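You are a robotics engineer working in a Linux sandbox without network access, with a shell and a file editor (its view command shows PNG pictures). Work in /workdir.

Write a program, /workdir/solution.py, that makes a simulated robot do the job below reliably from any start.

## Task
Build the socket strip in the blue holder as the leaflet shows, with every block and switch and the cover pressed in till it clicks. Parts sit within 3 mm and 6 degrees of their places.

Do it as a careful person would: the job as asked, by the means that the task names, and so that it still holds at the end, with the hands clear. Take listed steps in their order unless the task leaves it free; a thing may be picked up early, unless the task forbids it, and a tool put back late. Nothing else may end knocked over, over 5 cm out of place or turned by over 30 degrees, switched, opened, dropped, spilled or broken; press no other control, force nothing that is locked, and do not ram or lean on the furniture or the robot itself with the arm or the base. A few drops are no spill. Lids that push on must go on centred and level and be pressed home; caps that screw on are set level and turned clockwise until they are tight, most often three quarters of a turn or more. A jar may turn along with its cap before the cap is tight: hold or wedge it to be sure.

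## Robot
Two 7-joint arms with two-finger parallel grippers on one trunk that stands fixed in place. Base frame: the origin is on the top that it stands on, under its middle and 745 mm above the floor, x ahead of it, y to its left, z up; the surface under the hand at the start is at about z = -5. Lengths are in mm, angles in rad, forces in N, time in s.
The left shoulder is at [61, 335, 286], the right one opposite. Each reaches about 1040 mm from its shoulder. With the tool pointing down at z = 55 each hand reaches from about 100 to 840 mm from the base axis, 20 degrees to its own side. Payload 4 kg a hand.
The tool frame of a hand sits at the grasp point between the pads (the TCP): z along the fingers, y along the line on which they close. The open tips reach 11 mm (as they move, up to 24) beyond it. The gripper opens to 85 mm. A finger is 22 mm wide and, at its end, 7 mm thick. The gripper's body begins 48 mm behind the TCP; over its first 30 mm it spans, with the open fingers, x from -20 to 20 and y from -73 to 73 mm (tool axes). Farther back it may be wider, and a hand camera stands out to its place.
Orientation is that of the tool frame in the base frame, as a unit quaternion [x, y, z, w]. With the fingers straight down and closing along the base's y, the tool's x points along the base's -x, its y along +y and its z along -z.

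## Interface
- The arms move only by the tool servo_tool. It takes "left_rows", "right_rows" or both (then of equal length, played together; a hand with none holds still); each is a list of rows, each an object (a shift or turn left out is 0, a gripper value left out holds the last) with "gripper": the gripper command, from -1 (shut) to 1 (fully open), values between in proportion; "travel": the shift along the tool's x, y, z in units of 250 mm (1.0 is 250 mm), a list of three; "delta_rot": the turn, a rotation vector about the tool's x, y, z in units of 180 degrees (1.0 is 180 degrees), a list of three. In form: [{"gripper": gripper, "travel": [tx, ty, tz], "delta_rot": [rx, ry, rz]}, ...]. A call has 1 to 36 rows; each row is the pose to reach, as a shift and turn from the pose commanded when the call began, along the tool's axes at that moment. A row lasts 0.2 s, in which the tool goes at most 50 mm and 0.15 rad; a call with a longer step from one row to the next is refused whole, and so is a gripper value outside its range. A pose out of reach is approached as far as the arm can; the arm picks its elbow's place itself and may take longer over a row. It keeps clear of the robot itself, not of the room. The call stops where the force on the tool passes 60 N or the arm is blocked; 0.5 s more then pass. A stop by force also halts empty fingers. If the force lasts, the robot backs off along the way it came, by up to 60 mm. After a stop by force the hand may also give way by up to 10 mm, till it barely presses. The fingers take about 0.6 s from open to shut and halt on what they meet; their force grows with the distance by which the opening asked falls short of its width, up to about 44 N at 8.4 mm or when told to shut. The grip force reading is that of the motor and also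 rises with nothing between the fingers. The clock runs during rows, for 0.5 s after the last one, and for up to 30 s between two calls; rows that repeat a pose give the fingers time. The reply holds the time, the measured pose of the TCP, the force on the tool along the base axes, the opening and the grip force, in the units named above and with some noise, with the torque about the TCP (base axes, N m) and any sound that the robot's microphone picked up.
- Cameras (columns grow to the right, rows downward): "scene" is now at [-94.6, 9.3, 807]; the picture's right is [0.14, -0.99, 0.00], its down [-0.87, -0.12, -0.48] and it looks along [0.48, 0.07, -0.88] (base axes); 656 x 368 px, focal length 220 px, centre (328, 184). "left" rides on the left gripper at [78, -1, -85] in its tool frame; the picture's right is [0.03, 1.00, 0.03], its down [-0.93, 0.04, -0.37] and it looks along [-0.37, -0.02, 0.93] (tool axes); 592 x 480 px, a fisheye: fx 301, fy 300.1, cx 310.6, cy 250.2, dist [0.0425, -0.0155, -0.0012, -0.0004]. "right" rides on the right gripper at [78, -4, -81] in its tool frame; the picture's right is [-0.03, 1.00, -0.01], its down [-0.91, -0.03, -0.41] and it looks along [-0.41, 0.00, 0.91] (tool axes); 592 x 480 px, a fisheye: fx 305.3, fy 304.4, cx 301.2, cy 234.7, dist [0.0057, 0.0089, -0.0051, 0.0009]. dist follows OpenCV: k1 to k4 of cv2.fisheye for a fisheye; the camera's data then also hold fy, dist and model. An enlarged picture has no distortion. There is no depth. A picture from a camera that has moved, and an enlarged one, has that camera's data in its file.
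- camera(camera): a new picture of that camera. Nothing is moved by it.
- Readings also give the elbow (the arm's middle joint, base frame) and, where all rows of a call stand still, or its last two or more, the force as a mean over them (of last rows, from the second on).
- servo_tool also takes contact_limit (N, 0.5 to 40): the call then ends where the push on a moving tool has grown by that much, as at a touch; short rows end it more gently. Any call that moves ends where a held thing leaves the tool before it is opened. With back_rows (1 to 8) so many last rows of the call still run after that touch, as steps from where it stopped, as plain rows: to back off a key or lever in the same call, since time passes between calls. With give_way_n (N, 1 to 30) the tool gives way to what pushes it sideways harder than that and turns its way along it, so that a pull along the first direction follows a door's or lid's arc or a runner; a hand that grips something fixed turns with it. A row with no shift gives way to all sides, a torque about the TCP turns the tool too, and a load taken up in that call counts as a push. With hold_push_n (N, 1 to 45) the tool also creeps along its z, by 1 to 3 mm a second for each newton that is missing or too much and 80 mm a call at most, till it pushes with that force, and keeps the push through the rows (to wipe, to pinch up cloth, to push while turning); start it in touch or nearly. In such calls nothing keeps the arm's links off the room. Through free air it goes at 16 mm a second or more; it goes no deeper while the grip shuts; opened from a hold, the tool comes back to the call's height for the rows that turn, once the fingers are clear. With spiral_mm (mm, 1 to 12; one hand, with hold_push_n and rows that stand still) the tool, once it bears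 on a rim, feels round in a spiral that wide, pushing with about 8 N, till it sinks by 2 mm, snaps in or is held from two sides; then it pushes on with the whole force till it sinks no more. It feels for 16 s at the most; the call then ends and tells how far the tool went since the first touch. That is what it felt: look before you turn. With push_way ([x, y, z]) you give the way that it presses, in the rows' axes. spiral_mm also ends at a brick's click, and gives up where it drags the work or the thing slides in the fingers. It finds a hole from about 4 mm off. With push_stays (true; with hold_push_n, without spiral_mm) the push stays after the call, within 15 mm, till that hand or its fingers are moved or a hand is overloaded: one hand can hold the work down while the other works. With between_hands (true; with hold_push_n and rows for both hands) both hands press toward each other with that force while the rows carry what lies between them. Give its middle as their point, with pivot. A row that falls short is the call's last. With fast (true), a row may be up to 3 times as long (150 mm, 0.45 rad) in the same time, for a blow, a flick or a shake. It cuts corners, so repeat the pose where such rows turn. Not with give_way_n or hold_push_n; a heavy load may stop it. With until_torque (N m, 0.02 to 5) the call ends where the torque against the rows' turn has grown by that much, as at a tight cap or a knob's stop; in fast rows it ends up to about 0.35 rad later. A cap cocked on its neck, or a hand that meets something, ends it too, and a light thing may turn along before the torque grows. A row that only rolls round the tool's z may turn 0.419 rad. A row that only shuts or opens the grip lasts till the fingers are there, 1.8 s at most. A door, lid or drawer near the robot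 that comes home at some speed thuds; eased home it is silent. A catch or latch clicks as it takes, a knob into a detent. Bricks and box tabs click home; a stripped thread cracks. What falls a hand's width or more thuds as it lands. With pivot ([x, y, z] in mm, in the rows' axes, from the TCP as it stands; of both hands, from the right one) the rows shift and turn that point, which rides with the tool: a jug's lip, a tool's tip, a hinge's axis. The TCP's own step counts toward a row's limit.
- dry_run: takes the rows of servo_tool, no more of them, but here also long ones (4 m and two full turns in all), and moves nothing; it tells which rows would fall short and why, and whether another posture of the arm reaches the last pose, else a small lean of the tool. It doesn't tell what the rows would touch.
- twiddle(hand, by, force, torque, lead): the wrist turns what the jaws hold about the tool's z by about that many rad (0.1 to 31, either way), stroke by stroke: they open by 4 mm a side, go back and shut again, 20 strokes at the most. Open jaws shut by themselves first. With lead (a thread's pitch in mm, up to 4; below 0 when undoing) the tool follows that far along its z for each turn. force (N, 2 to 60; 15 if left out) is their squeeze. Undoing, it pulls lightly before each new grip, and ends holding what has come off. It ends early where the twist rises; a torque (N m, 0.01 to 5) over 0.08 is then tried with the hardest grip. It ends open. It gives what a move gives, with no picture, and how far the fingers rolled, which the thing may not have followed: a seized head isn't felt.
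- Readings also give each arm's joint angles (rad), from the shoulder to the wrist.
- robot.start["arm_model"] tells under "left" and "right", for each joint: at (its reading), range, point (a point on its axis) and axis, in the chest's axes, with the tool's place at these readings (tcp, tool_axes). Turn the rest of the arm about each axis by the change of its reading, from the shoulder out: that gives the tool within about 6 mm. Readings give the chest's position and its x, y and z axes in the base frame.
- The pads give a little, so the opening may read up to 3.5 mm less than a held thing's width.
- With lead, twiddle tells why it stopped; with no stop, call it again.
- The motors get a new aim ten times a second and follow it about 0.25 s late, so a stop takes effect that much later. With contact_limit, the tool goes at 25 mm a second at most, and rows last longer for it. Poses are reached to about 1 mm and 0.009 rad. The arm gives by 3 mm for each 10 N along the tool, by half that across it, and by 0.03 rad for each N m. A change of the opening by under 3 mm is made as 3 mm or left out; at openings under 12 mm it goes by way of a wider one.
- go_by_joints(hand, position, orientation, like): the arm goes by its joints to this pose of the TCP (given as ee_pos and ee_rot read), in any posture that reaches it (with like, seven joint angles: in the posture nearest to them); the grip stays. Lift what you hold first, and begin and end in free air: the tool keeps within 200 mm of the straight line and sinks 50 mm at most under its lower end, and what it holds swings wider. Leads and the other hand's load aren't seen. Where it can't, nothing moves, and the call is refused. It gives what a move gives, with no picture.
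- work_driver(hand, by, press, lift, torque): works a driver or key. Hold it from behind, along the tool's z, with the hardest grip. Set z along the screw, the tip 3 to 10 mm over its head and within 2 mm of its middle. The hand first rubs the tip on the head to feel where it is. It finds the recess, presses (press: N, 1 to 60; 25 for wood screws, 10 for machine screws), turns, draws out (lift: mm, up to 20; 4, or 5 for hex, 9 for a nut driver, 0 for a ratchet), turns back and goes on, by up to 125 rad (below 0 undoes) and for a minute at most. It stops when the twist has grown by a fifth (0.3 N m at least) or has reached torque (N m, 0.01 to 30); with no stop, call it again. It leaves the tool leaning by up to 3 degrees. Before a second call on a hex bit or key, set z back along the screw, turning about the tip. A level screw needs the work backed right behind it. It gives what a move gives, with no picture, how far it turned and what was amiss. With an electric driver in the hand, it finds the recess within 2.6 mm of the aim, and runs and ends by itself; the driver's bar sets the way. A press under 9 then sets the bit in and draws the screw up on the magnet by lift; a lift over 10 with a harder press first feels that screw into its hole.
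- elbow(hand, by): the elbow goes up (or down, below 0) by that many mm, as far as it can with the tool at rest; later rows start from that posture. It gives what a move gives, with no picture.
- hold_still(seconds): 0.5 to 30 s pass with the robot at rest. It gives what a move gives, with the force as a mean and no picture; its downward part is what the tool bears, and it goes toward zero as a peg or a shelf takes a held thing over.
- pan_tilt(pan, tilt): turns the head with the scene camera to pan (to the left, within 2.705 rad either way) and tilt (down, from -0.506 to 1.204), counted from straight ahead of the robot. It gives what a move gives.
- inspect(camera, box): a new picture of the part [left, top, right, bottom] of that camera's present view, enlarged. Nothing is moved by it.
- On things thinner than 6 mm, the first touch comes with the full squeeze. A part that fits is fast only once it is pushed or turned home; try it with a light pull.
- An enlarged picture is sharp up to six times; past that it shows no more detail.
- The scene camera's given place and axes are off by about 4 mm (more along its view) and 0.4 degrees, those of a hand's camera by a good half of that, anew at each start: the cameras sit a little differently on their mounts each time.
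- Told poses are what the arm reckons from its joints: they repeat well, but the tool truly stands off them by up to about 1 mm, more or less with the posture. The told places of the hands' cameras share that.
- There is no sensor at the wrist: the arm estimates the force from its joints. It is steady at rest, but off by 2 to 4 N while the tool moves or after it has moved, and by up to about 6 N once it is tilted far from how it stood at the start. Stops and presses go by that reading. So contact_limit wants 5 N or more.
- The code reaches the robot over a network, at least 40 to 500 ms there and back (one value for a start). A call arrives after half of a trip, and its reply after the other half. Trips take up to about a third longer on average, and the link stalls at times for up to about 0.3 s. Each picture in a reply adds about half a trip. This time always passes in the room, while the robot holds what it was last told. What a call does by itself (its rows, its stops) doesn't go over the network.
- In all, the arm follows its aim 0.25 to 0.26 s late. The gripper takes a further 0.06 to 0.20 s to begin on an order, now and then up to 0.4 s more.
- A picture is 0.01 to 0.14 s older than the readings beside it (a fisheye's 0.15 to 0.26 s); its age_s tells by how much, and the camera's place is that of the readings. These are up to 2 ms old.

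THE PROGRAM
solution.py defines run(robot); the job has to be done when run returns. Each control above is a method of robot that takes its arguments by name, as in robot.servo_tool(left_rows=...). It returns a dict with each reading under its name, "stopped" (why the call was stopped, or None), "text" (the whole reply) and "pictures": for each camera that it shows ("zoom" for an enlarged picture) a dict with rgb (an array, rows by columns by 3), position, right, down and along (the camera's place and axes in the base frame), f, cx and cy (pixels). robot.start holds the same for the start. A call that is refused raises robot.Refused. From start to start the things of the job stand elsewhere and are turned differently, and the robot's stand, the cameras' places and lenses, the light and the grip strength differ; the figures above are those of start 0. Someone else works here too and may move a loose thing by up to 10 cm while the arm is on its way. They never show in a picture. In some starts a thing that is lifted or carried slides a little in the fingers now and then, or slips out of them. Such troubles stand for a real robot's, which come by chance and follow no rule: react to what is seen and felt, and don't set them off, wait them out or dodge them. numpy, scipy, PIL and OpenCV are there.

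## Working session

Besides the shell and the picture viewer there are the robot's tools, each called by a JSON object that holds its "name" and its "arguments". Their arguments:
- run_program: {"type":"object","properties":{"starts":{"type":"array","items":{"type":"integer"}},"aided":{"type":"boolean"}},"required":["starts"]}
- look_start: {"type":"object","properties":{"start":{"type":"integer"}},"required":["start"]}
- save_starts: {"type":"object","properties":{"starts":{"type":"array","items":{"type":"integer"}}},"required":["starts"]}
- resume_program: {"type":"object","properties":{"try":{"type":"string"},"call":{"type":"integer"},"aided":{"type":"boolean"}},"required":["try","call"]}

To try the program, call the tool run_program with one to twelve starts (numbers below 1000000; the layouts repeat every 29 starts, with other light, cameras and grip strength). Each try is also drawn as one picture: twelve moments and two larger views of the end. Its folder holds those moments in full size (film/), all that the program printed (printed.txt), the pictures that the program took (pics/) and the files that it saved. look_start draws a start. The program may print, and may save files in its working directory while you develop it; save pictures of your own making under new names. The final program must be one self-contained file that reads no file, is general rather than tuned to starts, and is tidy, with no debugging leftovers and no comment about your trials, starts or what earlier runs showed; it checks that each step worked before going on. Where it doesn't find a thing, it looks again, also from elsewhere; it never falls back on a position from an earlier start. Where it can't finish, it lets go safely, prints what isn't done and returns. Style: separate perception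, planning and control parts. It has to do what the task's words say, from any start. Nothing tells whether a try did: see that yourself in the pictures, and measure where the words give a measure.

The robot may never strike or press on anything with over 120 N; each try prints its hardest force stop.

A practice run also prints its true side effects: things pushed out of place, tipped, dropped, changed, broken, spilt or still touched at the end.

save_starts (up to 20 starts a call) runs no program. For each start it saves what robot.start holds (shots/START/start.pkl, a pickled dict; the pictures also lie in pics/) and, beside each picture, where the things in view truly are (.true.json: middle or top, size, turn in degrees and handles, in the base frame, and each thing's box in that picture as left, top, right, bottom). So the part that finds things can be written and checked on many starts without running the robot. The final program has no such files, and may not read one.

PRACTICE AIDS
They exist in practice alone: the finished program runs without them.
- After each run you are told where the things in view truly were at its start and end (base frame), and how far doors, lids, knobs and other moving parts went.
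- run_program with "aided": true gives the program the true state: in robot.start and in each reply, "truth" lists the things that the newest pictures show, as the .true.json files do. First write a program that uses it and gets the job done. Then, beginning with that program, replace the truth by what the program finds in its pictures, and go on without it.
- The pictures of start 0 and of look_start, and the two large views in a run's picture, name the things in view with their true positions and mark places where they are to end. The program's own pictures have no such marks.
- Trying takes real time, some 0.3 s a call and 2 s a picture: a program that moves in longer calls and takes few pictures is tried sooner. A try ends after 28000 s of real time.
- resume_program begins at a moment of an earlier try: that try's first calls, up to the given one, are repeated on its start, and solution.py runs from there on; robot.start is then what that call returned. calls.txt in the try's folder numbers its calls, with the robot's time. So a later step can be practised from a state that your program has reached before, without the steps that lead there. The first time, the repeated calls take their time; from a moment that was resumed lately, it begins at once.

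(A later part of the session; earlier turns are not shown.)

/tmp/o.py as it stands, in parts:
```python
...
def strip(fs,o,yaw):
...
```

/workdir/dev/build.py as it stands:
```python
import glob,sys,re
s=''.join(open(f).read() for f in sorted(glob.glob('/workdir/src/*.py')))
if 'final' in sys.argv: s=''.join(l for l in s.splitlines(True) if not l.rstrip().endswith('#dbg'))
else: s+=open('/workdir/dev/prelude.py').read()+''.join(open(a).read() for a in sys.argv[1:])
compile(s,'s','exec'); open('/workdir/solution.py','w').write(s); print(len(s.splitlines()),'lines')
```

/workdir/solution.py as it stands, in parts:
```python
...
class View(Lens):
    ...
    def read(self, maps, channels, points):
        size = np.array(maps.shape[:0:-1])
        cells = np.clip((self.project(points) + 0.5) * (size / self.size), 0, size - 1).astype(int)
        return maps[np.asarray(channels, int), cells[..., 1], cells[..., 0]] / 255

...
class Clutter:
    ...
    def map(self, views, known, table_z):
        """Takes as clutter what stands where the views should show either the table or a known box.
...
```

```bash
cd /workdir && cat src/35_search.py src/38_clutter.py
```

```text
# ======================================================================
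# Perception: finding things
# ======================================================================

TABLE_LOW, TABLE_HIGH = np.array([-40, -620]), np.array([680, 780])
NOMINAL_TABLE_Z = -5.0
LEAST_LIKENESS, GOOD_LIKENESS = 0.42, 0.5


def table_places(step, z, low=TABLE_LOW, high=TABLE_HIGH):
    return grid(np.arange(low[0], high[0], step), np.arange(low[1], high[1], step), [z])[:, :, 0]


def table_grey(views):
    """The colour that some views give to the table between the arms."""
    places = table_places(8, NOMINAL_TABLE_Z, (40, -250), (280, 250))
    colours = [view.sample(view.project(places))[view.shows(places)] for view in views]
    return np.median(np.vstack([PLAIN_GREY, *colours]), 0) + 1


def wall_evidence(view, places, span):
    """For each place 1 where a view turns greener within span rows and else stays alike, -1 where it shows the floor."""
    colours, seen = np.log(view.sample(view.project(places)) + 5), view.shows(places)
    red, green, blue = np.moveaxis(colours[span:] - colours[:-span], -1, 0)
    alike = seen[:-span] & (np.abs(green) < 0.5) & (np.abs(red - blue) < 0.18)
    greener = cv2.erode(np.clip((green - np.maximum(red, blue)) / 0.05 - 0.5, 0, 1) * alike, np.ones((3, 2)))
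    return (greener - (colours[span:, :, 0] > colours[span:, :, 2] + 0.8)) * seen[span:]


def find_wall(views):
    """The frame on the line where the table meets the green wall behind it, with x into the wall; or None."""
    lines = []
    for rest in yaws(1, 160):
        places = rest(grid(range(300, 1000, 6), range(-900, 901, 20), [NOMINAL_TABLE_Z])[:, :, 0])
        lengths = 20 * sum(wall_evidence(view, places, 6).sum(1) for view in views)
        lines.append((lengths.max(), rest.moved(places[lengths.argmax()].mean(0))))
    length, wall = max(lines, key=lambda line: line[0])
    log('wall', length, wall.p, np.degrees(heading(wall.R[:, 0])), max(l for l, p in lines if p.gap(wall)[0] > 120))  #dbg
    return wall if length > 300 else None


def yaws(step, span=360, rest=Pose()):
    """A pose turned about the vertical in steps of some degrees."""
    return [rest.turned(EZ * angle) for angle in np.radians(np.arange(-span / 2, span / 2, step))]


def sharpest(views, point, count):
    showing = [view for view in views if view.shows(point[None], 15 * view.density(point))[0]]
    return sorted(showing, key=lambda view: -view.density(point))[:count]


def paint_cover(views, paint, places):
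    """For each place the share of a paint (given by its number) in the views that show the place."""
    seen = np.array([view.shows(places) for view in views])
    shares = np.array([view.read(view.paints, paint, places) for view in views])
    return ((shares * seen).sum(0) / (seen.sum(0) + 0.5)).astype(np.float32)


def paint_peaks(views, shape, z, count):
    """The few poses at the height z in which the paints on top of a long, flat thing fit best."""
    step, margin = 4.0, 60
    places = table_places(step, z)
    (rows, columns), covers, peaks = places.shape[:2], {}, []
    for paint in set(shape.dabs[:, 6]):
        cover = paint_cover(views, paint, places + EZ * shape.dabs[0, 2])
        expanses = cv2.morphologyEx(cv2.GaussianBlur(cover, (0, 0), 1.5), cv2.MORPH_OPEN, disc(13))
        covers[paint] = np.pad(cv2.GaussianBlur(cover, (0, 0), 0.6) - expanses, margin)
    for rest in yaws(2):
        corners = np.round(rest(shape.dabs[:, :3])[:, :2] / step).astype(int) + margin
        score = sum(covers[paint][i:i + rows, j:j + columns] for (i, j), paint in zip(corners, shape.dabs[:, 6]))
        for _ in range(count):
            i, j = np.unravel_index(score.argmax(), score.shape)
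            peaks.append((score[i, j], rest.moved(places[i, j])))
            score[max(i - 4, 0):i + 5, max(j - 4, 0):j + 5] = 0
    chosen = []
    for _, pose in sorted(peaks, key=lambda peak: -peak[0]):
        if len(chosen) < count and all(np.greater(pose.gap(other), (16, 0.2)).any() for other in chosen):
            chosen.append(pose)
    return chosen


class Template:
    """Some edges and the dabs of a shape in each of several rests (poses over the origin)."""

    def __init__(self, shape, rests):
        edges = shape.edges[::len(shape.edges) // 120 + 1]
        self.count = len(rests)
        self.edges = Edges.join(edges.placed(rest) for rest in rests)
        self.dabs = np.concatenate([np.hstack([rest(shape.dabs[:, :3]), shape.dabs[:, 3:6] @ rest.R.T, shape.dabs[:, 6:]])
                                    for rest in rests])

    def scores(self, views, places, slack):
        """How well each rest fits the views at each of some places that lie close together."""
        middle, sums, counts = places.mean(0), np.zeros((2, self.count, len(places))), np.zeros((2, self.count, 1))
        for view in views:
            eye, maps = view.camera.p - middle, view.evidence(slack * view.f[0] / view.camera.p[2])
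            angles = np.round(heading(view.trace(self.edges, Pose(middle))[1].T) * DIRECTIONS / np.pi) % DIRECTIONS
            cues = [(self.edges.points, self.edges.facing(eye), len(PAINTS) + angles),
                    (self.dabs[:, :3], self.dabs[:, 3:6] @ unit(eye) > 0.25, self.dabs[:, 6])]
            for k, (points, facing, channels) in enumerate(cues):
                shown = facing & view.shows(points + middle, 15)
                owners = np.repeat(np.eye(self.count, dtype=np.float32), len(shown) // self.count, 1)[:, shown]
                sums[k] += owners @ view.sweep(maps, channels[shown], points[shown], places)
                counts[k] += owners.sum(1, keepdims=True)
        return (sums / (counts + [[[40]], [[2]]])).mean(0)


def rough_poses(views, shape, rests, places, slack):
    """For each patch of the places the best placement of a shape, the best first."""
    template, found = Template(shape, rests), []
    while len(places):
        close = np.abs(places - places[0] - 30 * EX).max(1) < 36
        patch, places = places[close], places[~close]
        scores = template.scores(sharpest(views, patch.mean(0), 4), patch, slack)
        rest, place = np.unravel_index(scores.argmax(), scores.shape)
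        found.append((scores.max(), rests[rest].moved(patch[place])))
    return [pose for _, pose in sorted(found, key=lambda entry: -entry[0])]


def fit_level(views, shape, pose, reaches, rise=0.0):
    """Refines the pose of a thing that rests on a level top."""
    shift, swivel = 2 * reaches[0], 2 * reaches[0] / np.linalg.norm(shape.half)

    def posed(x):
        return pose.turned(EZ * x[3]).moved(x[:3])

    x, share = fit_edges(views, lambda i, x: (shape.edges_in(views[i], posed(x)), posed(x)),
                         lambda i, x, points: posed(x)(points), (shift, shift, rise, swivel), reaches)
    return posed(x), share


def fit_free(views, shape, pose, reaches):
    """Refines the pose of a thing that may lie at any angle."""
    radii = np.sqrt(shape.half @ shape.half - shape.half ** 2)
    return fit_pose(views, shape, pose, reaches[0] / np.array([1, 1, 1, *radii]), reaches)[0]


def outline_match(views, shape, pose, reach=0.6):
    """From 0 to 1, how many of the edges that a shape should show in a pose are there."""
    seen = [(view, shape.edges_in(view, pose)) for view in views]
    hits = [match_edges(view, edges, pose, reach)[2] for view, edges in seen if len(edges)]
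    return np.concatenate([np.zeros(len(shape.edges) // 20), *hits]).mean()


def paint_match(views, shape, pose):
    """The paints of the dabs that a shape should show in a pose, and how much of each is there."""
    seen = [(view, shape.dabs_in(view, pose)) for view in views]
    return np.hstack([np.zeros((2, 0))] + [(dabs[:, 6], view.read(view.paints, dabs[:, 6], pose(dabs[:, :3])))
                                           for view, dabs in seen])


def likeness(views, shape, pose):
    """From 0 to 1, how well both the outline and the colours in the views agree with a pose."""
    return outline_match(views, shape, pose) * (0.2 + 0.8 * np.mean([0.5, *paint_match(views, shape, pose)[1]]))


def best_fit(views, shape, poses, reaches):
    """The likeness and pose of the best among some rough poses, after each is refined."""
    fits = [(-1.0, None)]
    for pose in poses:
        chosen = sharpest(views, pose.p, 5)
        pose = fit_level(chosen, shape, pose, reaches)[0]
        fits.append((likeness(chosen, shape, pose), pose))
    return max(fits, key=lambda fit: fit[0])


def find_flat(views, shape, z, count=6):
    """Likeness and pose of a long, flat thing whose origin is at the height z."""
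    return best_fit(views, shape, paint_peaks(views, shape, z, count), (8, 6, 4, 3, 2, 1.5))


def rough_base(views):
    """Likeness, pose and scale of the base in its blue holder."""
    return max(((*find_flat(views, base_shape().at_scale(scale), NOMINAL_TABLE_Z - TABLE_Z * scale, 2), scale)
                for scale in (0.9, 0.94, 0.98, 1.02, 1.06, 1.1)), key=lambda fit: fit[0])


def leaflet_sighting(views, base, wall, table_z):
    """Likeness and pose of the leaflet that stands between the base and the wall."""
    shape, rests = leaflet_shape(), yaws(3, 72, Pose(R=wall.R @ turn(EY * (LEAFLET_LEAN - QUARTER))))
    places = table_places(9, table_z).reshape(-1, 3)
    places = places[Box.between((120, -400, -99), (450, 400, 99)).placed(Pose(base.p, wall.R)).distance(places) < 0]
    return best_fit(views, shape, rough_poses(views, shape, rests, places, 6)[:24], (12, 8, 5, 3, 2))


def block_rests(shape):
    """Every way in which a block can rest on the table at the origin, in steps of 15 degrees."""
    faces = [(Pose(), 180), (Pose().turned(EY * QUARTER), 360), (Pose().turned(EX * QUARTER), 360)]
    if shape.half[0] == shape.half[1]:
        faces.pop()
    return [rest for face, span in faces for rest in yaws(15, span, face.raised(np.abs(face.R[2]) @ shape.half))]


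def bare_cover(views, places):
    """For each place on the table 1 where a view shows it bare, 0 where none does, a half where none shows it."""
    seen = np.array([view.shows(places) for view in views])
    bare = np.array([view.read(view.bare, 0, places) for view in views])
    return np.where(seen.any(0), (bare * seen).max(0), 0.5)


def standing_free(views, shape, pose):
    """The share of the table close round a block that is bare."""
    up = np.abs(pose.R[2]) > 0.7
    ring = shape.body.grown(np.where(up, -99, 7)).placed(pose).surface(5)
    ring = ring[shape.body.placed(pose).distance(ring) > 6]
    return bare_cover(views, ring - EZ * shape.half[up]).mean()


def island_map(views, places):
    """Which of the places (4 mm apart) have something small on them, with bare table round it."""
    bare = bare_cover(views, places).astype(np.float32)
    rings = [disc(radius) - np.pad(disc(radius - 1), 1) for radius in (6, 7, 9)]
    free = np.max([cv2.filter2D(bare, -1, ring / ring.sum()) for ring in rings], 0)
    covered = np.max([(1 - view.read(view.bare, 0, places)) * view.shows(places) for view in views], 0)
    return (free > 0.6) & (cv2.blur(covered, (7, 7)) > 0.5)


def block_sightings(views, shape, paint, places, islands):
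    """Likeness and pose for each of the places that may show a certain block."""
    cover = paint_cover(views, list(PAINTS).index(paint), places + EZ * 1.5 * shape.half.min())
    likely = places[islands & (cv2.dilate(cover, disc(5)) > 0.15)]
    fits = [best_fit(views, shape, [pose], (4, 3, 2, 1.5))
            for pose in rough_poses(views, shape, block_rests(shape), likely, 3)
            if standing_free(views, shape, pose) > 0.55]
    return [(score * standing_free(views, shape, pose), pose) for score, pose in fits]


def tumbles(shape, last):
    """Ways in which a fallen thing may lie, in groups that differ in their yaw; a long one keeps near its last heading."""
    if shape.long:
        return [yaws(2, 24, Pose(R=turn(EZ * heading(last.R[:, 0])) @ turn(EY * pitch) @ turn(EX * roll)))
                for pitch, roll in product((0, 0.04, -0.04), np.radians(range(-135, 136, 15)))]
    ups = unit(np.tan(Box(Pose(), (2, 2, 2)).surface(1) * np.pi / 8) + 1e-6 * EX)
    return [yaws(15, rest=Pose(R=swing(up, EZ))) for up in ups[ups @ (1, 0.01, 0) > 0]]


def is_credible(views, shape, pose):
    """Whether each paint of a shape shows. What shows no colour needs a close outline, as holes look like it too,
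    and a long thing needs its marks, as there are many long edges."""
    paints, shares = paint_match(views, shape, pose)
    if {list(PAINTS)[int(paint)] for paint in paints} <= {"black", "grey"} and outline_match(views, shape, pose) < 0.76:
        return False
    if shape.long and mark_evidence(views, shape, pose, shape.marks) < 0.12:
        return False
    return all(np.mean([0.5, *shares[paints == paint]]) > 0.2 for paint in set(paints))


def credible_fits(views, shape, poses):
    """Refines rough poses of a fallen thing, and gives the credible ones with their merits, the best first.

    What it lies on may tint it, so a very close outline makes up for colours that are off."""
    fits = []
    for pose in (fit_free(views, shape, pose, CLOSE_REACHES) for pose in poses):
        score = likeness(views, shape, pose) + 3 * max(0.0, outline_match(views, shape, pose) - 0.77)
        if score > GOOD_LIKENESS and is_credible(views, shape, pose):
            fits.append((score + 0.3 * mark_evidence(views, shape, pose, shape.marks), pose))
    return sorted(fits, key=lambda fit: -fit[0])


def stray_sightings(views, shape, last, places):
    """The poses, best first, in which a fallen thing seems to lie with its middle at one of some places."""
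    if not shape.long:
        places = places[sum(paint_cover(views, paint, places) for paint in set(shape.dabs[:, 6])) > 0.35]
    rough = [pose for rests in tumbles(shape, last) for pose in rough_poses(views, shape, rests, places, 3)[:4]]
    fits = credible_fits(views, shape, [last, *rough])
    if fits and shape.long:
        fits += credible_fits(views, shape, [fits[0][1] @ Pose(EX * shift) for shift in range(-64, 65, 8)])
    log('strays', len(places), sorted([round(float(s[0]), 2) for s in fits])[::-1][:8])  #dbg
    return [pose for _, pose in sorted(fits, key=lambda fit: -fit[0])]


def mark_evidence(views, shape, pose, marks):
    """Above 0 if those of the marks that should be seen in this pose are there, below 0 if they are missing."""
    seen = [(view, shape.edges_in(view, pose, marks)) for view in views]
    hits = np.concatenate([[]] + [match_edges(view, edges, pose, 0.5)[2] for view, edges in seen if len(edges)])
    return (hits - 0.3).sum() / (len(hits) + 10)


def sort_out_faces(views, shape, pose, trust):
    """The pose of a block after trying every way of laying it in the place where it was seen."""
    level, fits = pose.R[:, np.abs(pose.R[2]).argmin()], []
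    foot = pose.p - EZ * (np.abs(pose.R[2]) @ shape.half)
    for tip, span in ((EX * 0, 180), (EX * np.pi, 180), (EY * QUARTER, 360), (EX * QUARTER, 360)):
        face = Pose(foot).turned(tip).turned(EZ * heading(level))
        for rest in yaws(90, span, face.raised(np.abs(face.R[2]) @ shape.half)):
            fit = fit_level(views, shape, rest, CLOSE_REACHES)[0]
            fit = min(fit, fit @ Pose(R=turn(EZ * np.pi)), key=lambda twin: twin.gap(pose)[1])
            score = likeness(views, shape, fit)
            merit = score + 0.5 * mark_evidence(views, shape, fit, shape.marks) + trust * (fit.gap(pose)[1] < 0.5)
            fits.append((merit, score, fit))
    log('faces', sorted([(round(float(m), 2), round(float(s), 2), round(np.degrees(f.gap(pose)[1]))) for m, s, f in fits])[::-1][:3])  #dbg
    return max(fits, key=lambda fit: fit[0])[2]


def fit_hold(views, shape, hold):
    """The tool's pose in the frame of a held part, which may have slid between the pads, or None."""
    across, tool, fits = np.abs(hold.R[:, 1]), views[0].tool, []
    keep('hold', views, (shape, hold))  #dbg
    heavy = bool(shape.long and shape.half[1] > 10)
    angles = np.array([0, 0.2, -0.2] + [0.55, -0.55] * heavy) * BLOCK_TOP / shape.half.max()
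    guesses = [(0.3, 0, 0, 0.1)] + [(2, shift, angle, 0.02 * (shift == angle))
                                    for shift, angle in product((0, 4, -4, 8, -8), angles)]
    for slack, shift, angle, bonus in guesses:
        spread = [*np.maximum(slack * (1 - across), 0.2), *(0.001 + across * slack / np.linalg.norm(shape.half))]
        start = tool @ Pose(EX * shift).turned(EY * angle, FINGERTIPS) @ hold.inverse()
        pose = fit_pose(views, shape, start, spread, CLOSE_REACHES[-2 if slack < 1 else 2:])[0]
        fits.append((outline_match(views, shape, pose, 0.3) + bonus, pose.inverse() @ tool))
    log('hold', [(round(float(s), 2), (h.inverse().p - hold.inverse().p).round(1).tolist(), round(float(np.degrees(rotvec_of(h.R.T @ hold.R)[1])), 1)) for s, h in [fits[0], max(fits[1:], key=lambda f: f[0])]])  #dbg
    score, hold = max(fits, key=lambda fit: fit[0])
    return hold if score > LEAST_LIKENESS else None


class Clutter:
    """The room taken by things that are not part of the kit. Till it is mapped, that is all the low air."""

    STEP, LOW, TALL = 6.0, 150.0, 275.0

    def __init__(self):
        self.gaps = self.origin = self.spots = None

    def distance(self, points):
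        if self.gaps is None:
            return points[:, 2] - self.TALL
        return map_coordinates(self.gaps, (points - self.origin).T / self.STEP, order=1, cval=999.0)

    def map(self, views, known, table_z):
        """Takes as clutter what stands where the views should show either the table or a known box.

        Wide areas without table are tall things if they are pale, and else the room beyond its edge."""
        places = table_places(self.STEP, table_z, TABLE_LOW - 120, TABLE_HIGH + 60)
        heights = np.arange(0, self.TALL + 100, self.STEP)
        solid = np.tile(heights < self.TALL, (*places.shape[:2], 1))
        witnesses, unexplained = np.zeros(solid.shape, np.uint8), np.zeros_like(solid)
        table = np.any([box.distance(places) < 30 for box in known], 0)
        views, beside_known = [view.behind(known) for view in views], places[table]
        for view in views:
            for layer, height in zip(np.moveaxis(solid, 2, 0), heights):
                cells = places[layer] + height * EZ
                layer[layer] = ~view.shows(cells) | (view.read(view.bare, 0, cells) == 0)
            view.block(box.grown(7) for box in known)
            table |= view.shows(places) & (view.read(view.expanse(beside_known), 0, places) > 0)
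        for view, (k, height) in product(views, enumerate(heights[heights < self.LOW])):
            cells = places[solid[..., k]] + height * EZ
            witnesses[solid[..., k], k] += view.shows(cells)
            unexplained[solid[..., k], k] |= view.shows(view.camera.p + 10 * (cells - view.camera.p))
        wide = cv2.morphologyEx(np.uint8(~table), cv2.MORPH_OPEN, disc(9))
        grey, white, wall = (paint_cover(views, list(PAINTS).index(paint), places) for paint in ("grey", "white", "wall"))
        pale = cv2.blur(grey + white - wall, (9, 9)) > 0.4
        tall = cv2.dilate(cv2.erode(wide * pale, disc(4)), disc(10))[..., None] > 0
        low = (witnesses > 1) & unexplained & (tall | (cv2.dilate(wide, disc(3))[..., None] == 0))
        lumps, most = label(low, np.ones((3, 3, 3)), np.uint16)
        standing = lumps[:, :, 0][cv2.erode(np.uint8(low[:, :, 0] & (places[..., 0] > 0)), disc(1)) > 0]
        self.spots = places[::3, ::3][((cv2.dilate(wide, disc(12)) == 0) & (places[..., 0] > 20))[::3, ::3]]
        self.gaps, self.origin = self.gaps_round((solid & tall) | np.isin(range(most + 1), standing)[lumps]), places[0, 0]

    def gaps_round(self, taken):
        """For each cell its distance to the nearest taken one."""
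        levels, squares = np.arange(taken.shape[2], dtype=np.float32), np.full(taken.shape, 1e4, np.float32)
        for level, layer in zip(levels, np.moveaxis(taken, 2, 0)):
            across = np.minimum(cv2.distanceTransform(np.uint8(~layer), cv2.DIST_L2, cv2.DIST_MASK_PRECISE), 100)
            np.minimum(squares, across[..., None] ** 2 + (levels - level) ** 2, out=squares)
        return (np.sqrt(squares, out=squares) - 0.5) * self.STEP
```

```bash
cd /workdir && cat src/40_bench.py src/50_space.py
```

```text
# ======================================================================
# Perception: what is where on the bench
# ======================================================================

BUILD_ORDER = ("rail", "mains", "fuse", "breaker", "lamp", "outlet", "switch", "charger", "cover")
SEARCH_RADIUS = 100.0
WALL = Box.between((-20, -2000, 0), (900, 2000, 1500))


class Thing:
    """Something on the bench; its pose is None while it is not known where it is.

    A part of the strip also has a seat, its pose in the base's frame, which it first enters and then is pressed into.
    A stray part has fallen, and may lie at any angle."""

    def __init__(self, kind, shape, colour=None):
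        self.kind, self.shape, self.colour = kind, shape, colour
        self.seat, self.seated = Pose(), False
        self.lose(Pose((*(TABLE_LOW + TABLE_HIGH) / 2, 0), turn(EZ * QUARTER)))

    def lose(self, last_pose):
        """Forgets how the thing lies; leads are the spots round which to search for it, the likeliest first."""
        self.pose, self.last_pose = None, last_pose
        self.examined = self.entered = self.stray = False
        spots = last_pose.p[:2] + 0.9 * SEARCH_RADIUS * np.array(sorted(product(range(-4, 5), repeat=2), key=np.linalg.norm))
        self.leads = [spot for spot in spots if (spot > TABLE_LOW).all() and (spot < TABLE_HIGH).all()]

    def update(self, pose, seen):
        if seen:
            self.pose = pose
        elif self.pose:
            self.lose(self.pose)

    def __str__(self):
        return f"{self.colour} {self.kind}" if self.colour else self.kind

    def solids(self):
        return [box.placed(self.pose) for box in self.shape.solids] if self.pose else []

    def load(self, hold):
        """Points on its surface in the frame of a tool that holds it."""
        return hold.local(self.shape.body.surface(12))

    def hides_its_top(self):
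        """Whether this is a lying block of which it is not yet known which end is the top."""
        return not (self.examined or self.stray) and self.pose.R[2, 2] < 0.7

    def overlaps(self, other, pose):
        """Whether another thing in that pose would take the same room as this one."""
        core = other.shape.body.grown(-4).placed(pose)
        return any(min(box.distance(pose.p), core.distance(box.surface(4)).min()) < 0 for box in self.solids())


class Bench:
    """The table with the kit and whatever else stands on it."""

    def __init__(self):
        self.scale, self.table_z, self.wall, self.clutter = 1.0, NOMINAL_TABLE_Z, None, Clutter()
        self.base, self.rack = Thing("base", base_shape()), Thing("rack", rack_shape())
        self.leaflet, self.cover = Thing("leaflet", leaflet_shape()), Thing("cover", cover_shape())
        self.rails = [Thing("rail", rail_shape()) for _ in range(2)]
        self.blocks = [Thing(kind, block_shape(kind, None)) for kind in POCKETS if kind != "switch"]
        self.blocks += [Thing("switch", block_shape("switch", colour), colour) for colour in SWITCH_COLOURS]
        self.parts = [*self.rails, *self.blocks, self.cover]
        self.kit = [self.base, self.rack, *self.parts]
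        self.order, self.in_doubt, self.touched = [], True, False

    def known(self):
        return [thing for thing in self.kit if thing.pose]

    def seat_of(self, thing):
        return self.base.pose @ thing.seat

    def solids(self, but=()):
        return [box for thing in (self.leaflet, *self.kit) if thing not in but for box in thing.solids()]

    def assembly(self):
        """The shape of the base with what has been built into it."""
        return assembly_shape([(self.base.shape, Pose())] + [(part.shape, part.seat) for part in self.parts if part.seated])

    def rescale(self, scale):
        self.scale = scale
        for thing in self.kit:
            thing.shape = thing.shape.at_scale(scale)

    def assign_seats(self, colours):
        """Gives each part its seat and its turn, with the switches in this order."""
        free, colours = list(self.parts), iter(colours)
        seats = [("rail", (0, y, FLOOR_Z + RAIL_HALF[2])) for y in (-SLOT_Y, SLOT_Y)]
        seats += [(kind, (x, 0, FLOOR_Z + BLOCK_TOP)) for kind, x in zip(POCKETS, pocket_middles())]
        seats += [("cover", (0, 0, LIP_Z + COVER_HALF[2]))]
        for kind, place in sorted(seats, key=lambda seat: BUILD_ORDER.index(seat[0])):
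            name = f"{next(colours)} switch" if kind == "switch" else kind
            part = free.pop([str(part) for part in free].index(name))
            part.seat = Pose(np.multiply(place, self.scale))
            self.order.append(part)

    def take_stock(self, views):
        """Finds everything in the views of a survey; tells whether the fixtures are known."""
        for view in views:
            view.grey = table_grey([other for other in views if other.side == view.side])
        if len(views) < 4 or not (self.base.pose or self.find_fixtures(views)):
            return False
        for view in views:
            view.block([WALL.placed(self.wall), *self.leaflet.solids()])
        self.find_parts(views)
        if not self.order:
            self.adjust(views, [thing for thing in self.known() if thing not in self.rails], (4, 3, 2, 1.5, 1))
            self.find_rails(views)
        self.map_clutter(views)
        self.in_doubt = False
        return True

    def map_clutter(self, views):
        columns = [box for side in SIDES for box in Chain(side).column]
        self.clutter.map(views, [*self.solids(), *MAST, *columns], self.table_z)

    def find_fixtures(self, views):
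        """Finds the base, the rack and the leaflet, and with them the kit's scale; tells whether it did."""
        base_score, base, scale = rough_base(views)
        self.rescale(scale)
        rack_score, rack = find_flat(views, self.rack.shape, self.table_z + self.rack.shape.half[2])
        if min(base_score, rack_score) > LEAST_LIKENESS and self.find_leaflet(views, base):
            self.base.pose, self.rack.pose = base, rack
            self.adjust(views, [self.base, self.rack], (8, 6, 4, 3, 2, 1.5))
        return self.base.pose is not None

    def find_leaflet(self, views, base):
        score, pose = leaflet_sighting(views, base, self.wall, self.table_z)
        if score > LEAST_LIKENESS:
            self.leaflet.pose = pose
        return score > LEAST_LIKENESS

    def adjust(self, views, things, reaches):
        """Fits the things, the kit's scale, the table's height and the tilt of each camera all together."""
        pairs = [(view, k) for view in views for k, thing in enumerate(things)
                 if len(thing.shape.edges_in(view, thing.pose)) > 20]
        spread = [0 if self.touched else 8, 0.03] + [0.005, 0.005, 0.001] * 2
        spread += [value for thing in things for value in (8, 8, 8 / thing.shape.half.max())]

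        def error(view, x):
            return np.r_[0, 0, 0, x[2:5] if view.side == "left" else x[5:8]]

        def posed(k, x):
            (*shift, yaw), pose = x[8:].reshape(-1, 3)[k], things[k].pose
            return pose.turned(EZ * yaw).moved([*shift, x[0] + x[1] * (pose.p[2] - self.table_z)])

        def model(i, x):
            view, k = pairs[i]
            return things[k].shape.edges_in(view, posed(k, x)), posed(k, x)

        def place(i, x, points):
            view, k = pairs[i]
            return as_seen(view.tool, error(view, x), posed(k, x)(points * (1 + x[1])))

        x, _ = fit_edges([view for view, _ in pairs], model, place, spread, reaches)
        for view in views:
            view.camera = view.tool.nudged(error(view, x)) @ view.tool.inverse() @ view.camera
        for k, thing in enumerate(things):
            thing.pose = posed(k, x)
        self.table_z += x[0]
        self.rescale(self.scale * (1 + x[1]))

    def level(self, rise):
        """Corrects all heights by what a touch has shown."""
        self.table_z, self.touched = self.table_z + rise, True
        for thing in self.known():
            thing.pose = thing.pose.raised(rise)

    def find_parts(self, views):
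        """Checks that the loose parts are where they were, and searches for the others."""
        for part in (*self.blocks, self.cover):
            if part.pose and not (part.entered or part.stray):
                score, pose = best_fit(views, part.shape, [part.pose], (4, 3, 2, 1.5))
                part.update(pose, score > GOOD_LIKENESS and pose.gap(part.pose)[0] < 5)
        places = table_places(4, self.table_z)
        islands, sightings = island_map(views, places), []
        lost = [part for part in self.blocks if not part.pose]
        for part in {str(part): part for part in lost}.values():
            fits = block_sightings(views, part.shape, part.colour or KEY_PAINTS[part.kind], places, islands)
            sightings += [(*fit, twin) for fit in fits for twin in lost if str(twin) == str(part)]
        if not self.cover.pose:
            sightings.append((*find_flat(views, self.cover.shape, self.table_z + self.cover.shape.half[2]), self.cover))
        for score, pose, part in sorted(sightings, key=lambda sighting: -sighting[0]):
            if score > LEAST_LIKENESS and not part.pose and not any(other.overlaps(part, pose) for other in self.kit):
                part.pose = pose

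    def find_rails(self, views):
        for rail, y in zip(self.rails, (RACK_SLOT_Y, -RACK_SLOT_Y)):
            slot = self.rack.pose @ Pose(np.array([0, y, RACK_RAIL_Z]) * self.scale)
            rail.update(slot, outline_match(sharpest(views, slot.p, 5), rail.shape, slot) > LEAST_LIKENESS)

    def find_stray(self, part, views, spot):
        """Searches close views round a spot for a part that may lie on or against other things."""
        if part in self.rails:
            part.shape = fallen_rail_shape().at_scale(self.scale)
        solids, thinnest = self.solids(), part.shape.half.min()
        views = [view.behind(box.grown(-2) for box in solids) for view in views]
        heights = self.table_z + np.arange(2, 60, 5)
        places = grid(*[np.arange(v - SEARCH_RADIUS, v + SEARCH_RADIUS, 4) for v in spot[:2]], heights).reshape(-1, 3)
        gaps = np.min([places[:, 2] - self.table_z, *(box.distance(places) for box in solids)], 0)
        places = places[(gaps > max(-2, thinnest - 12)) & (gaps < thinnest + 16)]
        for pose in stray_sightings(views, part.shape, part.last_pose, places):
            log('stray', part, len(views), pose.p, pose.R[2], self.has_room(part, pose))  #dbg
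            if self.has_room(part, pose):
                part.pose, part.stray = pose, True
                part.entered = self.has_entered(part)
                return

    def has_room(self, part, pose):
        """Whether a part could lie in a pose without being inside the table or another thing."""
        sunk = part is not self.cover and min(box.distance(pose.p) for box in self.solids()) < -2
        if sunk or part.shape.body.placed(pose).corners()[:, 2].min() < self.table_z - 4:
            return False
        if part.shape.long:
            return all(np.hypot(*other.pose.local(pose.p)[1:]) > 5 for other in self.rails if other.pose)
        return not any(other.overlaps(part, pose) for other in (*self.blocks, *self.rails, self.rack))

    def has_entered(self, part):
        """Whether a part stands upright with its whole foot in its seat."""
        offset = self.seat_of(part).inverse() @ part.pose
        foot = np.sort(self.base.pose.local(part.shape.body.placed(part.pose).corners())[:, 2])[:4]
        askew = min(abs(offset.R[0, 0]), offset.R[2, 2]) < np.cos(0.2)
        return not askew and np.abs(offset.p[:2]).max() < 4 and foot.max() < RIM_Z * self.scale

    def confirm(self, part, views):
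        """Refines the pose of a part from close views; tells whether it is still there."""
        views, pose = [view.behind(self.solids(but=[part])) for view in views], part.pose
        keep('confirm', views, (str(part), pose, self.scale, part.entered, self.rack.pose))  #dbg
        if part in self.blocks and not part.stray:
            pose = sort_out_faces(views, part.shape, pose, 0.2 if part.examined else 0.0)
            top = part.shape.marks[part.shape.marks.points[:, 2] > 3]
            part.examined |= mark_evidence(views, part.shape, pose, top) > 0.2
        else:
            pose = fit_level(views, part.shape, pose, CLOSE_REACHES[2 * (part is not self.cover):])[0]
        score = outline_match(views, part.shape, pose)
        log('confirm', part, len(views), score, pose.p - part.pose.p, np.degrees(pose.gap(part.pose)[1]), part.examined, 'at', pose.p)  #dbg
        part.update(pose, score > LEAST_LIKENESS)
        return bool(part.pose)

    def confirm_base(self, views, blockers):
        """Refines the pose of the base from close views; tells whether they show it."""
        views, shape = [view.behind(blockers) for view in views], self.assembly()
        keep('base', views, (shape, self.base.pose))  #dbg
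        pose, share = fit_pose(views, shape, self.base.pose, (2, 2, 0, 0, 0, 0.003), CLOSE_REACHES[1:])
        log('base', len(views), share, pose.p - self.base.pose.p, np.degrees(heading(pose.R[:, 0])), 'at', pose.p)  #dbg
        if share > 0.25:
            self.base.pose = pose
        return share > 0.25


def read_leaflet(view, leaflet):
    """The order of the switches' colours in the leaflet's view from above, or None if it is unclear."""
    channels = np.array([list(PAINTS).index(colour) for colour in SWITCH_COLOURS])
    shifts, patch = grid((-4, 0, 4), range(-12, 13), [0]).reshape(-1, 3), grid((-2, 0, 2), (-1, 1), [0]).reshape(-1, 3)
    points = leaflet(shifts[:, None, None] + np.array(LEAFLET_SWITCH_SPOTS)[:, None] + patch)
    shares = np.array([view.read(view.paints, channel, points).mean(-1) for channel in channels])
    scores = {order: shares[order, :, range(4)].mean(0).max() for order in permutations(range(4))}
    best, second = sorted(scores, key=scores.get, reverse=True)[:2]
    log('leaflet',best,scores[best],scores[second])  #dbg
    return [SWITCH_COLOURS[k] for k in best] if scores[best] > max(0.5, scores[second] + 0.15) else None


# ======================================================================
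# Planning: free space and ways through it
# ======================================================================

CARRY_HEIGHT, CLOSING_IN = 95.0, 35.0
SIGHT_LINE = unit((-0.25, 0, 1))


class Space:
    """The room that one arm has among solids, clutter and its own stand."""

    def __init__(self, chain, solids, clutter, table_z):
        self.chain, self.clutter, self.table_z = chain, clutter, table_z
        self.origins = np.array([box.pose.p for box in solids])[:, None]
        self.axes = np.array([box.pose.R for box in solids])
        self.halves = np.array([box.half for box in solids])[:, None]
        self.radii = np.array([box.radius for box in solids])[:, None]

    def to_solids(self, points, which=slice(None)):
        d = np.abs((points - self.origins[which]) @ self.axes[which]) - self.halves[which]
        return np.linalg.norm(np.maximum(d, 0), axis=-1) + np.minimum(d.max(-1), 0) - self.radii[which]

    def gaps(self, points, which=slice(None)):
        return np.minimum(self.to_solids(points, which).min(0, initial=np.inf), self.clutter.distance(points))

    def room(self, balls):
        """The least gap between these balls and anything else; gaps over 30 mm are not told apart."""
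        points, radii = balls[:, :3], balls[:, 3]
        middle = points.mean(0, keepdims=True)
        near = self.to_solids(middle)[:, 0] < (np.linalg.norm(points - middle, axis=1) + radii).max() + 30
        return min((self.gaps(points, near) - radii).min(), 30.0)

    def clearance(self, q, opening, load=None):
        """The least gap round the hand, the forearm and a load (points in the tool's frame)."""
        elbow, wrist, tool = self.chain.links(q)
        hand = hand_balls(round(opening))
        if load is not None:
            hand = np.concatenate([as_balls(load, 0), hand])
        hand = np.column_stack([tool(hand[:, :3]), hand[:, 3]])
        if (hand[:, 2] - hand[:, 3]).min() < self.table_z + 1.5:
            return -1.0
        arm = as_balls(np.concatenate([np.linspace(wrist, elbow, 6), [(elbow + self.chain.shoulder) / 2]]), 55)
        own = min((box.distance(hand[:, :3]) - hand[:, 3]).min() for box in self.chain.stand(q))
        slim = hand[:, 3] < 10
        return min(own, self.room(hand[slim]), self.room(np.concatenate([hand[~slim], arm])))

    def is_open(self, start, tool, load):
        """Whether the arm can get from a posture to a tool pose close by, and has room there and half way."""
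        postures = [self.chain.posture(self.chain.tool(start).towards(tool, share), np.sign(start[5])) for share in (1, 0.5)]
        return all(q is not None and np.abs(q - start).max() < 1.2 and self.clearance(q, FULL_OPENING, load) > 8
                   for q in postures)

    def descent(self, tool, bend, opening, least):
        """The least clearance on the way down to a tool pose; -1 if under least or out of reach."""
        poses = (tool, overhead(tool, self.table_z), tool.towards(poised(tool), 0.5), poised(tool), tool.raised(-10))
        postures = [self.chain.posture(pose, bend) for pose in poses]
        if any(q is None for q in postures) or np.abs(postures[0] - postures[1]).max() > 0.9:
            return -1.0
        gaps = []
        for q in postures[:-1]:
            gaps.append(self.clearance(q, opening))
            if gaps[-1] < least:
                return -1.0
        return min(gaps)

    def way(self, start, goal, opening, load=None):
        """Postures that lead from start to goal with the joints turning evenly in between, or None."""
        a, b = (self.chain.tool(q)(FINGERTIPS) for q in (start, goal))
        least = min(8.0, *(self.clearance(q, opening, load) - 1 for q in (start, goal)))

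        def is_free(stops, rise=260):
            postures = [q for here, there in zip(stops, stops[1:])
                        for q in np.linspace(here, there, int(stride(here, there) / 25) + 2)[1:]]
            heights = [self.chain.tool(q)(FINGERTIPS)[2] for q in postures]
            return min(a[2], b[2]) - 15 < min(heights) and max(heights) < max(a[2], b[2]) + rise + 30 and all(
                self.clearance(q, opening, load) > least for q in postures[::5] + postures)

        aside = unit(np.cross(EZ, b - a + 1e-3))
        for rise, bulge, legs in product((0, 60, 150, 260), (0, 90, -90, 200, -200), (1, 2, 4, 7)):
            shares = (1 - np.cos(np.linspace(0, np.pi, legs + 1))) / 2 if rise else np.linspace(0, 1, legs + 1)
            stops = [self.chain.with_tips_at(start + (goal - start) * share,
                                             a + (b - a) * share + EZ * rise + aside * bulge * np.sin(np.pi * share))
                     for share in shares[1:-1]] + [goal]
            if (legs > 1 or not (rise or bulge)) and is_free([start] + stops, rise):
                return stops
        return self.winding_way(start, goal, is_free)

    def winding_way(self, start, goal, is_free):
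        """Grows random branches from both ends till two of them meet."""
        random, trees = np.random.default_rng(0), ([[start]], [[goal]])
        for turn_of in (0, 1) * 600:
            target = random.uniform(JOINT_LOW, JOINT_HIGH) * (1, 1, 0, 1, 1, 1, 1)
            branch = min(trees[turn_of], key=lambda branch: stride(branch[-1], target))
            tips = self.chain.tool(branch[-1])(FINGERTIPS) + random.normal(40 * EZ, 60)
            q = self.chain.with_tips_at(branch[-1] + np.clip(target - branch[-1], -1, 1) * random.random(7), tips)
            if is_free([branch[-1], q]):
                trees[turn_of].append(branch + [q])
                out, back = (min(tree, key=lambda branch: stride(branch[-1], q)) for tree in trees)
                if is_free([out[-1], back[-1]]):
                    stops = out + back[::-1]
                    for k in range(len(stops) - 2, 0, -1):
                        if is_free([stops[k - 1], stops[k + 1]]):
                            del stops[k]
                    return stops[1:]
        return None


def stride(start, goal):
    """About how far the parts of an arm go between two postures."""
    return np.abs(goal - start) @ JOINT_LEVERS


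def lifted(tool, table_z):
    """A tool pose raised to the height at which things are carried."""
    return tool.raised(max(0.0, table_z + CARRY_HEIGHT - tool(FINGERTIPS)[2]))


def poised(tool):
    """Where the hand stands before it closes in on a tool pose along the plane of its pads."""
    way = EZ - tool.R[:, 1] * tool.R[2, 1]
    return tool.moved(way * CLOSING_IN / way[2])


def overhead(tool, table_z):
    """Where the way down to a tool pose begins."""
    return lifted(poised(tool), table_z)


def sights_round(direction, bearings, elevations, distances):
    """Offsets of an eye round a direction, with angles in degrees."""
    return [turn(EZ * (heading(direction) + bearing)) @ turn(-EY * elevation) @ EX * distance
            for bearing, elevation, distance in product(np.radians(bearings), np.radians(elevations), distances)]


def viewpoint(mount, eye, target, yaw=0.0):
    """The tool pose from which the hand's camera looks from eye at target, past the fingers."""
    upright = turn(EZ * yaw) @ FINGERS_DOWN
    R = swing(upright @ SIGHT_LINE, unit(np.subtract(target, eye))) @ upright
    return Pose(eye - R @ mount.p, R)
```

```bash
cd /workdir && cat src/60_arm.py
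```

```text
# ======================================================================
# Control: one arm
# ======================================================================

TOUCH_FORCE, MOST_HELD_PUSH = 10.0, 45.0
NUDGE, LIGHT_PRESS, FAIR_PRESS, PRESS_IN_GRIP, FIRM_PRESS = 12, 16, 24, 38, 52
PRESS_STAGES = (8, 12, 16, 20, 24, 28, 33, 39, 45, 52)
GIVE_PER_NEWTON, MOST_GIVE, MOST_SLIDE = 0.3, 45.0, 2.5
OUT_OF_REACH = "out of reach"


class Setback(Exception):
    """A step did not work out."""


class Arm:
    """Moves one arm and keeps track of its commanded pose (aim) and of its readings."""

    def __init__(self, robot, side):
        self.robot, self.side, self.chain = robot, side, Chain(side)
        self.clicked, self.calibrated, self.bumps, self.grey = False, False, 0, PLAIN_GREY
        self.note(robot.start)
        self.aim = self.tool
        self.optics = robot.camera(camera=side)["pictures"][side]
        self.mount = self.told_mount = self.tool.inverse() @ Lens.told_pose(self.optics)

    def note(self, reply):
        position, rotation, joints, opening = (
            reply[f"{self.side}_{name}"] for name in ("ee_pos", "ee_rot", "joint angles", "width"))
        self.tool = Pose(position, Rotation.from_quat(rotation).as_matrix())
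        self.q, self.opening = np.array(joints) * self.chain.signs, np.clip(opening, 0, FULL_OPENING + 0.5)
        self.force = reply[f"{self.side}_wrist_force"]  #dbg
        self.clicked |= any(sound in str(reply.get("heard")) for sound in ("snap", "click"))

    def play(self, poses, **options):
        """Runs one row to each pose."""
        for first in range(0, len(poses), 36):
            batch = poses[first:first + 36]
            steps = [self.aim.inverse() @ pose for pose in batch]
            rows = [{"travel": (step.p / 250).tolist(), "delta_rot": (rotvec_of(step.R) / np.pi).tolist()}
                    for step in steps]
            reply = self.robot.servo_tool(**{f"{self.side}_rows": rows}, **options)
            self.conclude(reply, batch[-1])

    def conclude(self, reply, aim):
        self.note(reply)
        self.aim = aim
        if reply["stopped"] or OUT_OF_REACH in reply["text"]:
            self.aim = self.tool
            raise Setback(f"the {self.side} arm fell short: {reply['stopped'] or OUT_OF_REACH}")

    def move(self, *poses, pace=18.0, **options):
        """Goes in straight lines through these poses, pace mm a row."""
        rows = []
        for a, b in zip((self.aim, *poses), poses):
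            distance, angle = a.gap(b)
            steps = int(max(distance / pace, angle / 0.08)) + 1
            rows += [a.towards(b, (k + 1) / steps) for k in range(steps)]
        self.play(rows, **options)

    def feel(self, pose):
        """Goes to a pose slowly; a touch on the way is a setback."""
        self.move(pose, pace=5.0, contact_limit=TOUCH_FORCE)

    def settle(self):
        """Takes out what the arm misses its aim by."""
        pose = self.aim
        for _ in range(3):
            if np.greater(self.tool.gap(pose), (0.5, 0.004)).any():
                self.aim = pose.towards(self.tool, 0.8)
                self.play([pose, pose])

    def push(self, most, deepest):
        """Presses straight down, harder and harder up to a force or till it clicks, and tells how low the tool got.

        The arm bends aside under load, which would wedge a block, so each stage takes that out; the last one rocks.
        The push also ends where the fingertips slide off or sink too deep."""
        self.clicked, spot = False, self.aim(FINGERTIPS)
        with suppress(Setback):
            for force in PRESS_STAGES:
                miss = spot - self.tool(FINGERTIPS)
                if self.clicked or force > most or np.hypot(*miss[:2]) > MOST_SLIDE or miss[2] > deepest:
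                    break
                aim = self.aim.moved(miss * (0.8, 0.8, 0))
                if force > MOST_HELD_PUSH:
                    aim = aim.raised((MOST_HELD_PUSH - force) * GIVE_PER_NEWTON)
                    self.play([aim] * 3 + [aim.moved(way(3 * EX)) for way in yaws(30)] + [aim] * 2)
                else:
                    self.play([aim] * 5, hold_push_n=force, push_way=(-aim.R[2]).tolist())
                log('push', force, self.tool.p, self.force, self.clicked, (spot - self.tool(FINGERTIPS))[:2])  #dbg
        self.aim = lowest = self.tool
        with suppress(Setback):
            self.move(lowest.raised(MOST_GIVE), pace=8.0)
        self.aim = self.tool
        return lowest

    def grope(self, force):
        """Feels round with what the hand holds till that sinks into a hole, and then pushes it on."""
        with suppress(Setback):
            self.play([self.aim] * 2, hold_push_n=force, spiral_mm=4.5, push_way=(-self.aim.R[2]).tolist())
        self.aim = self.tool

    def ease(self):
        """Takes the load off what the hand holds, so that it does not jump when it is let go."""
        for _ in range(3):
            with suppress(Setback):
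                if self.tool.gap(self.aim)[0] > 0.6:
                    self.move(self.tool)

    def is_caught(self):
        """Whether the hand holds a thing that sits in a hole: barely lifted, it does not follow to any side."""
        if self.is_empty():
            return False
        self.ease()
        start, height, reached = self.aim, self.tool.p[2], []
        for _ in range(15):
            if self.tool.p[2] < height + 0.7:
                self.move(self.aim.raised(1))
        for pose in [self.aim.moved(way(4 * EX)) for way in yaws(90)] + [start]:
            self.move(pose, pace=2.0)
            reached.append(self.tool.p[:2])
        log('caught', np.ptp(reached, axis=0))  #dbg
        return np.ptp(reached, axis=0).max() < 4.5

    def travel(self, q, splits=2):
        """Goes into a posture by the joints, in shorter stages where the robot refuses the whole way."""
        pose = self.chain.tool(q)
        try:
            reply = self.robot.go_by_joints(hand=self.side, position=pose.p.tolist(),
                                            orientation=Rotation.from_matrix(pose.R).as_quat().tolist(),
                                            like=(q * self.chain.signs).tolist())
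            self.bumps += any(word in str(reply["stopped"]) for word in ("force", "blocked"))
            self.conclude(reply, pose)
        except self.robot.Refused:
            log('refusal', self.side, self.q, q, self.tool.p, pose.p)  #dbg
            if not splits:
                return self.move(pose)
            self.travel((self.q + q) / 2, splits - 1)
            self.travel(q, splits - 1)

    def grip(self, opening):
        rows = [{"gripper": float(2 * min(opening, FULL_OPENING) / FULL_OPENING - 1)}]
        self.note(self.robot.servo_tool(**{f"{self.side}_rows": rows}))

    def is_empty(self):
        return self.opening < 0.9

    def holds(self, width):
        return not self.is_empty() and width - 3.5 < self.opening < width + 1.5

    def picture(self, box):
        self.note(self.robot.hold_still(seconds=0.5))
        picture = self.robot.inspect(camera=self.side, box=[int(edge) for edge in box])["pictures"]["zoom"]
        self.tool = Lens.told_pose(picture) @ self.told_mount.inverse()
        fingers = [finger.grown(0.7).placed(self.tool) for finger in finger_boxes(self.opening)]
        view = View(picture, self.side, self.tool, self.mount, self.grey)
        return view.block([*fingers, *self.chain.stand(self.q), *MAST])

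    def look(self, spots, radius):
        """An enlarged view round each of the spots that the camera takes in."""
        lens, views = Lens(self.optics, self.tool @ self.mount), []
        for spot in spots:
            if lens.within(lens.project(spot), 10):
                half = np.clip(lens.f[0] * radius / np.linalg.norm(spot - lens.camera.p), 50, 150)
                middle = np.clip(lens.project(spot), half, lens.size - half)
                views.append(self.picture([*(middle - half), *(middle + half)]))
        return views

    def calibrate(self):
        """Corrects the camera's place on the hand by its view of the open fingers."""
        self.grip(FULL_OPENING)
        pixels = Lens(self.optics, self.mount).project(pad_edges(FULL_OPENING).points * [1.5, 1.15, 1.3])
        error, share = camera_error(self.picture([*pixels.min(0) - 5, *pixels.max(0) + 5]), self.opening)
        log('cal', self.side, error, share)  #dbg
        if share > 0.75:
            self.mount, self.calibrated = self.mount.nudged(error), True
```

```bash
cd /workdir && python dev/build.py final && cat > dev/lint.py <<'EOF'
import ast,re,builtins,collections,symtable
s=open('/workdir/solution.py').read(); t=ast.parse(s)
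words=collections.Counter(re.findall(r'[A-Za-z_]\w*',s))
defs=set()
for n in ast.walk(t):
    if isinstance(n,(ast.FunctionDef,ast.ClassDef)): defs.add(n.name)
    if isinstance(n,ast.Name) and isinstance(n.ctx,ast.Store): defs.add(n.id)
    if isinstance(n,ast.Attribute) and isinstance(n.ctx,ast.Store): defs.add(n.attr)
    if isinstance(n,ast.alias): defs.add(n.asname or n.name)
loads=set(n.id for n in ast.walk(t) if isinstance(n,ast.Name) and isinstance(n.ctx,ast.Load))|set(n.attr for n in ast.walk(t) if isinstance(n,ast.Attribute) and isinstance(n.ctx,ast.Load))
print('never loaded:',sorted(d for d in defs if d not in loads and not d.startswith('_')))
top=symtable.symtable(s,'s','exec'); g={x.get_name() for x in top.get_symbols() if x.is_assigned() or x.is_imported() or x.is_namespace()}
def walk(tb):
    for x in tb.get_symbols():
        if x.is_global() and x.is_referenced() and x.get_name() not in g and not hasattr(builtins,x.get_name()): print('undefined',tb.get_name(),x.get_name())
    for c in tb.get_children(): walk(c)
walk(top)
for f in ast.walk(t):
    if isinstance(f,ast.FunctionDef):
        st={n.id for n in ast.walk(f) if isinstance(n,ast.Name) and isinstance(n.ctx,ast.Store)}|{a.arg for a in f.args.args}
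        ld={n.id for n in ast.walk(f) if isinstance(n,ast.Name) and isinstance(n.ctx,ast.Load)}
        u=st-ld-{'_','self','cls'}
        if u: print('unused in',f.name,u)
print('longest',max(map(len,s.splitlines())), 'comments:',[l.strip() for l in s.splitlines() if '#' in l and '====' not in l])
EOF
python dev/lint.py; grep -n "log(\|keep(\|Spy\|open(\|pickle" solution.py | grep -v "np.log\|is_open"
```

```text
2371 lines
never loaded: ['run', 'wrapped']
longest 128 comments: ['# Geometry', '# Models: the robot', '# Models: the kit (nominal sizes in mm; its true scale is measured)', "# Heights in the base's frame, whose origin is the middle of its deck.", "# Hue (degrees) with its tolerance, range of saturation, range of brightness against the table's.", '# Perception: pictures and edge fitting', '# Perception: finding things', '# Perception: what is where on the bench', '# Planning: free space and ways through it', '# Planning: grasps and carries', '# Where the camera stands for a survey, where it looks and how the hand is turned; an idle arm waits at its last.', "# How far the middle of the fingertips goes past a part's face, and by what share of a leaning pad's dip less.", "# The angles of the fingers to a part's faces, each with the cosine from which on a face counts as met.", '# Control: one arm', '# Control: the job', '# Getting about', '# Looking', '# Handling']
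```

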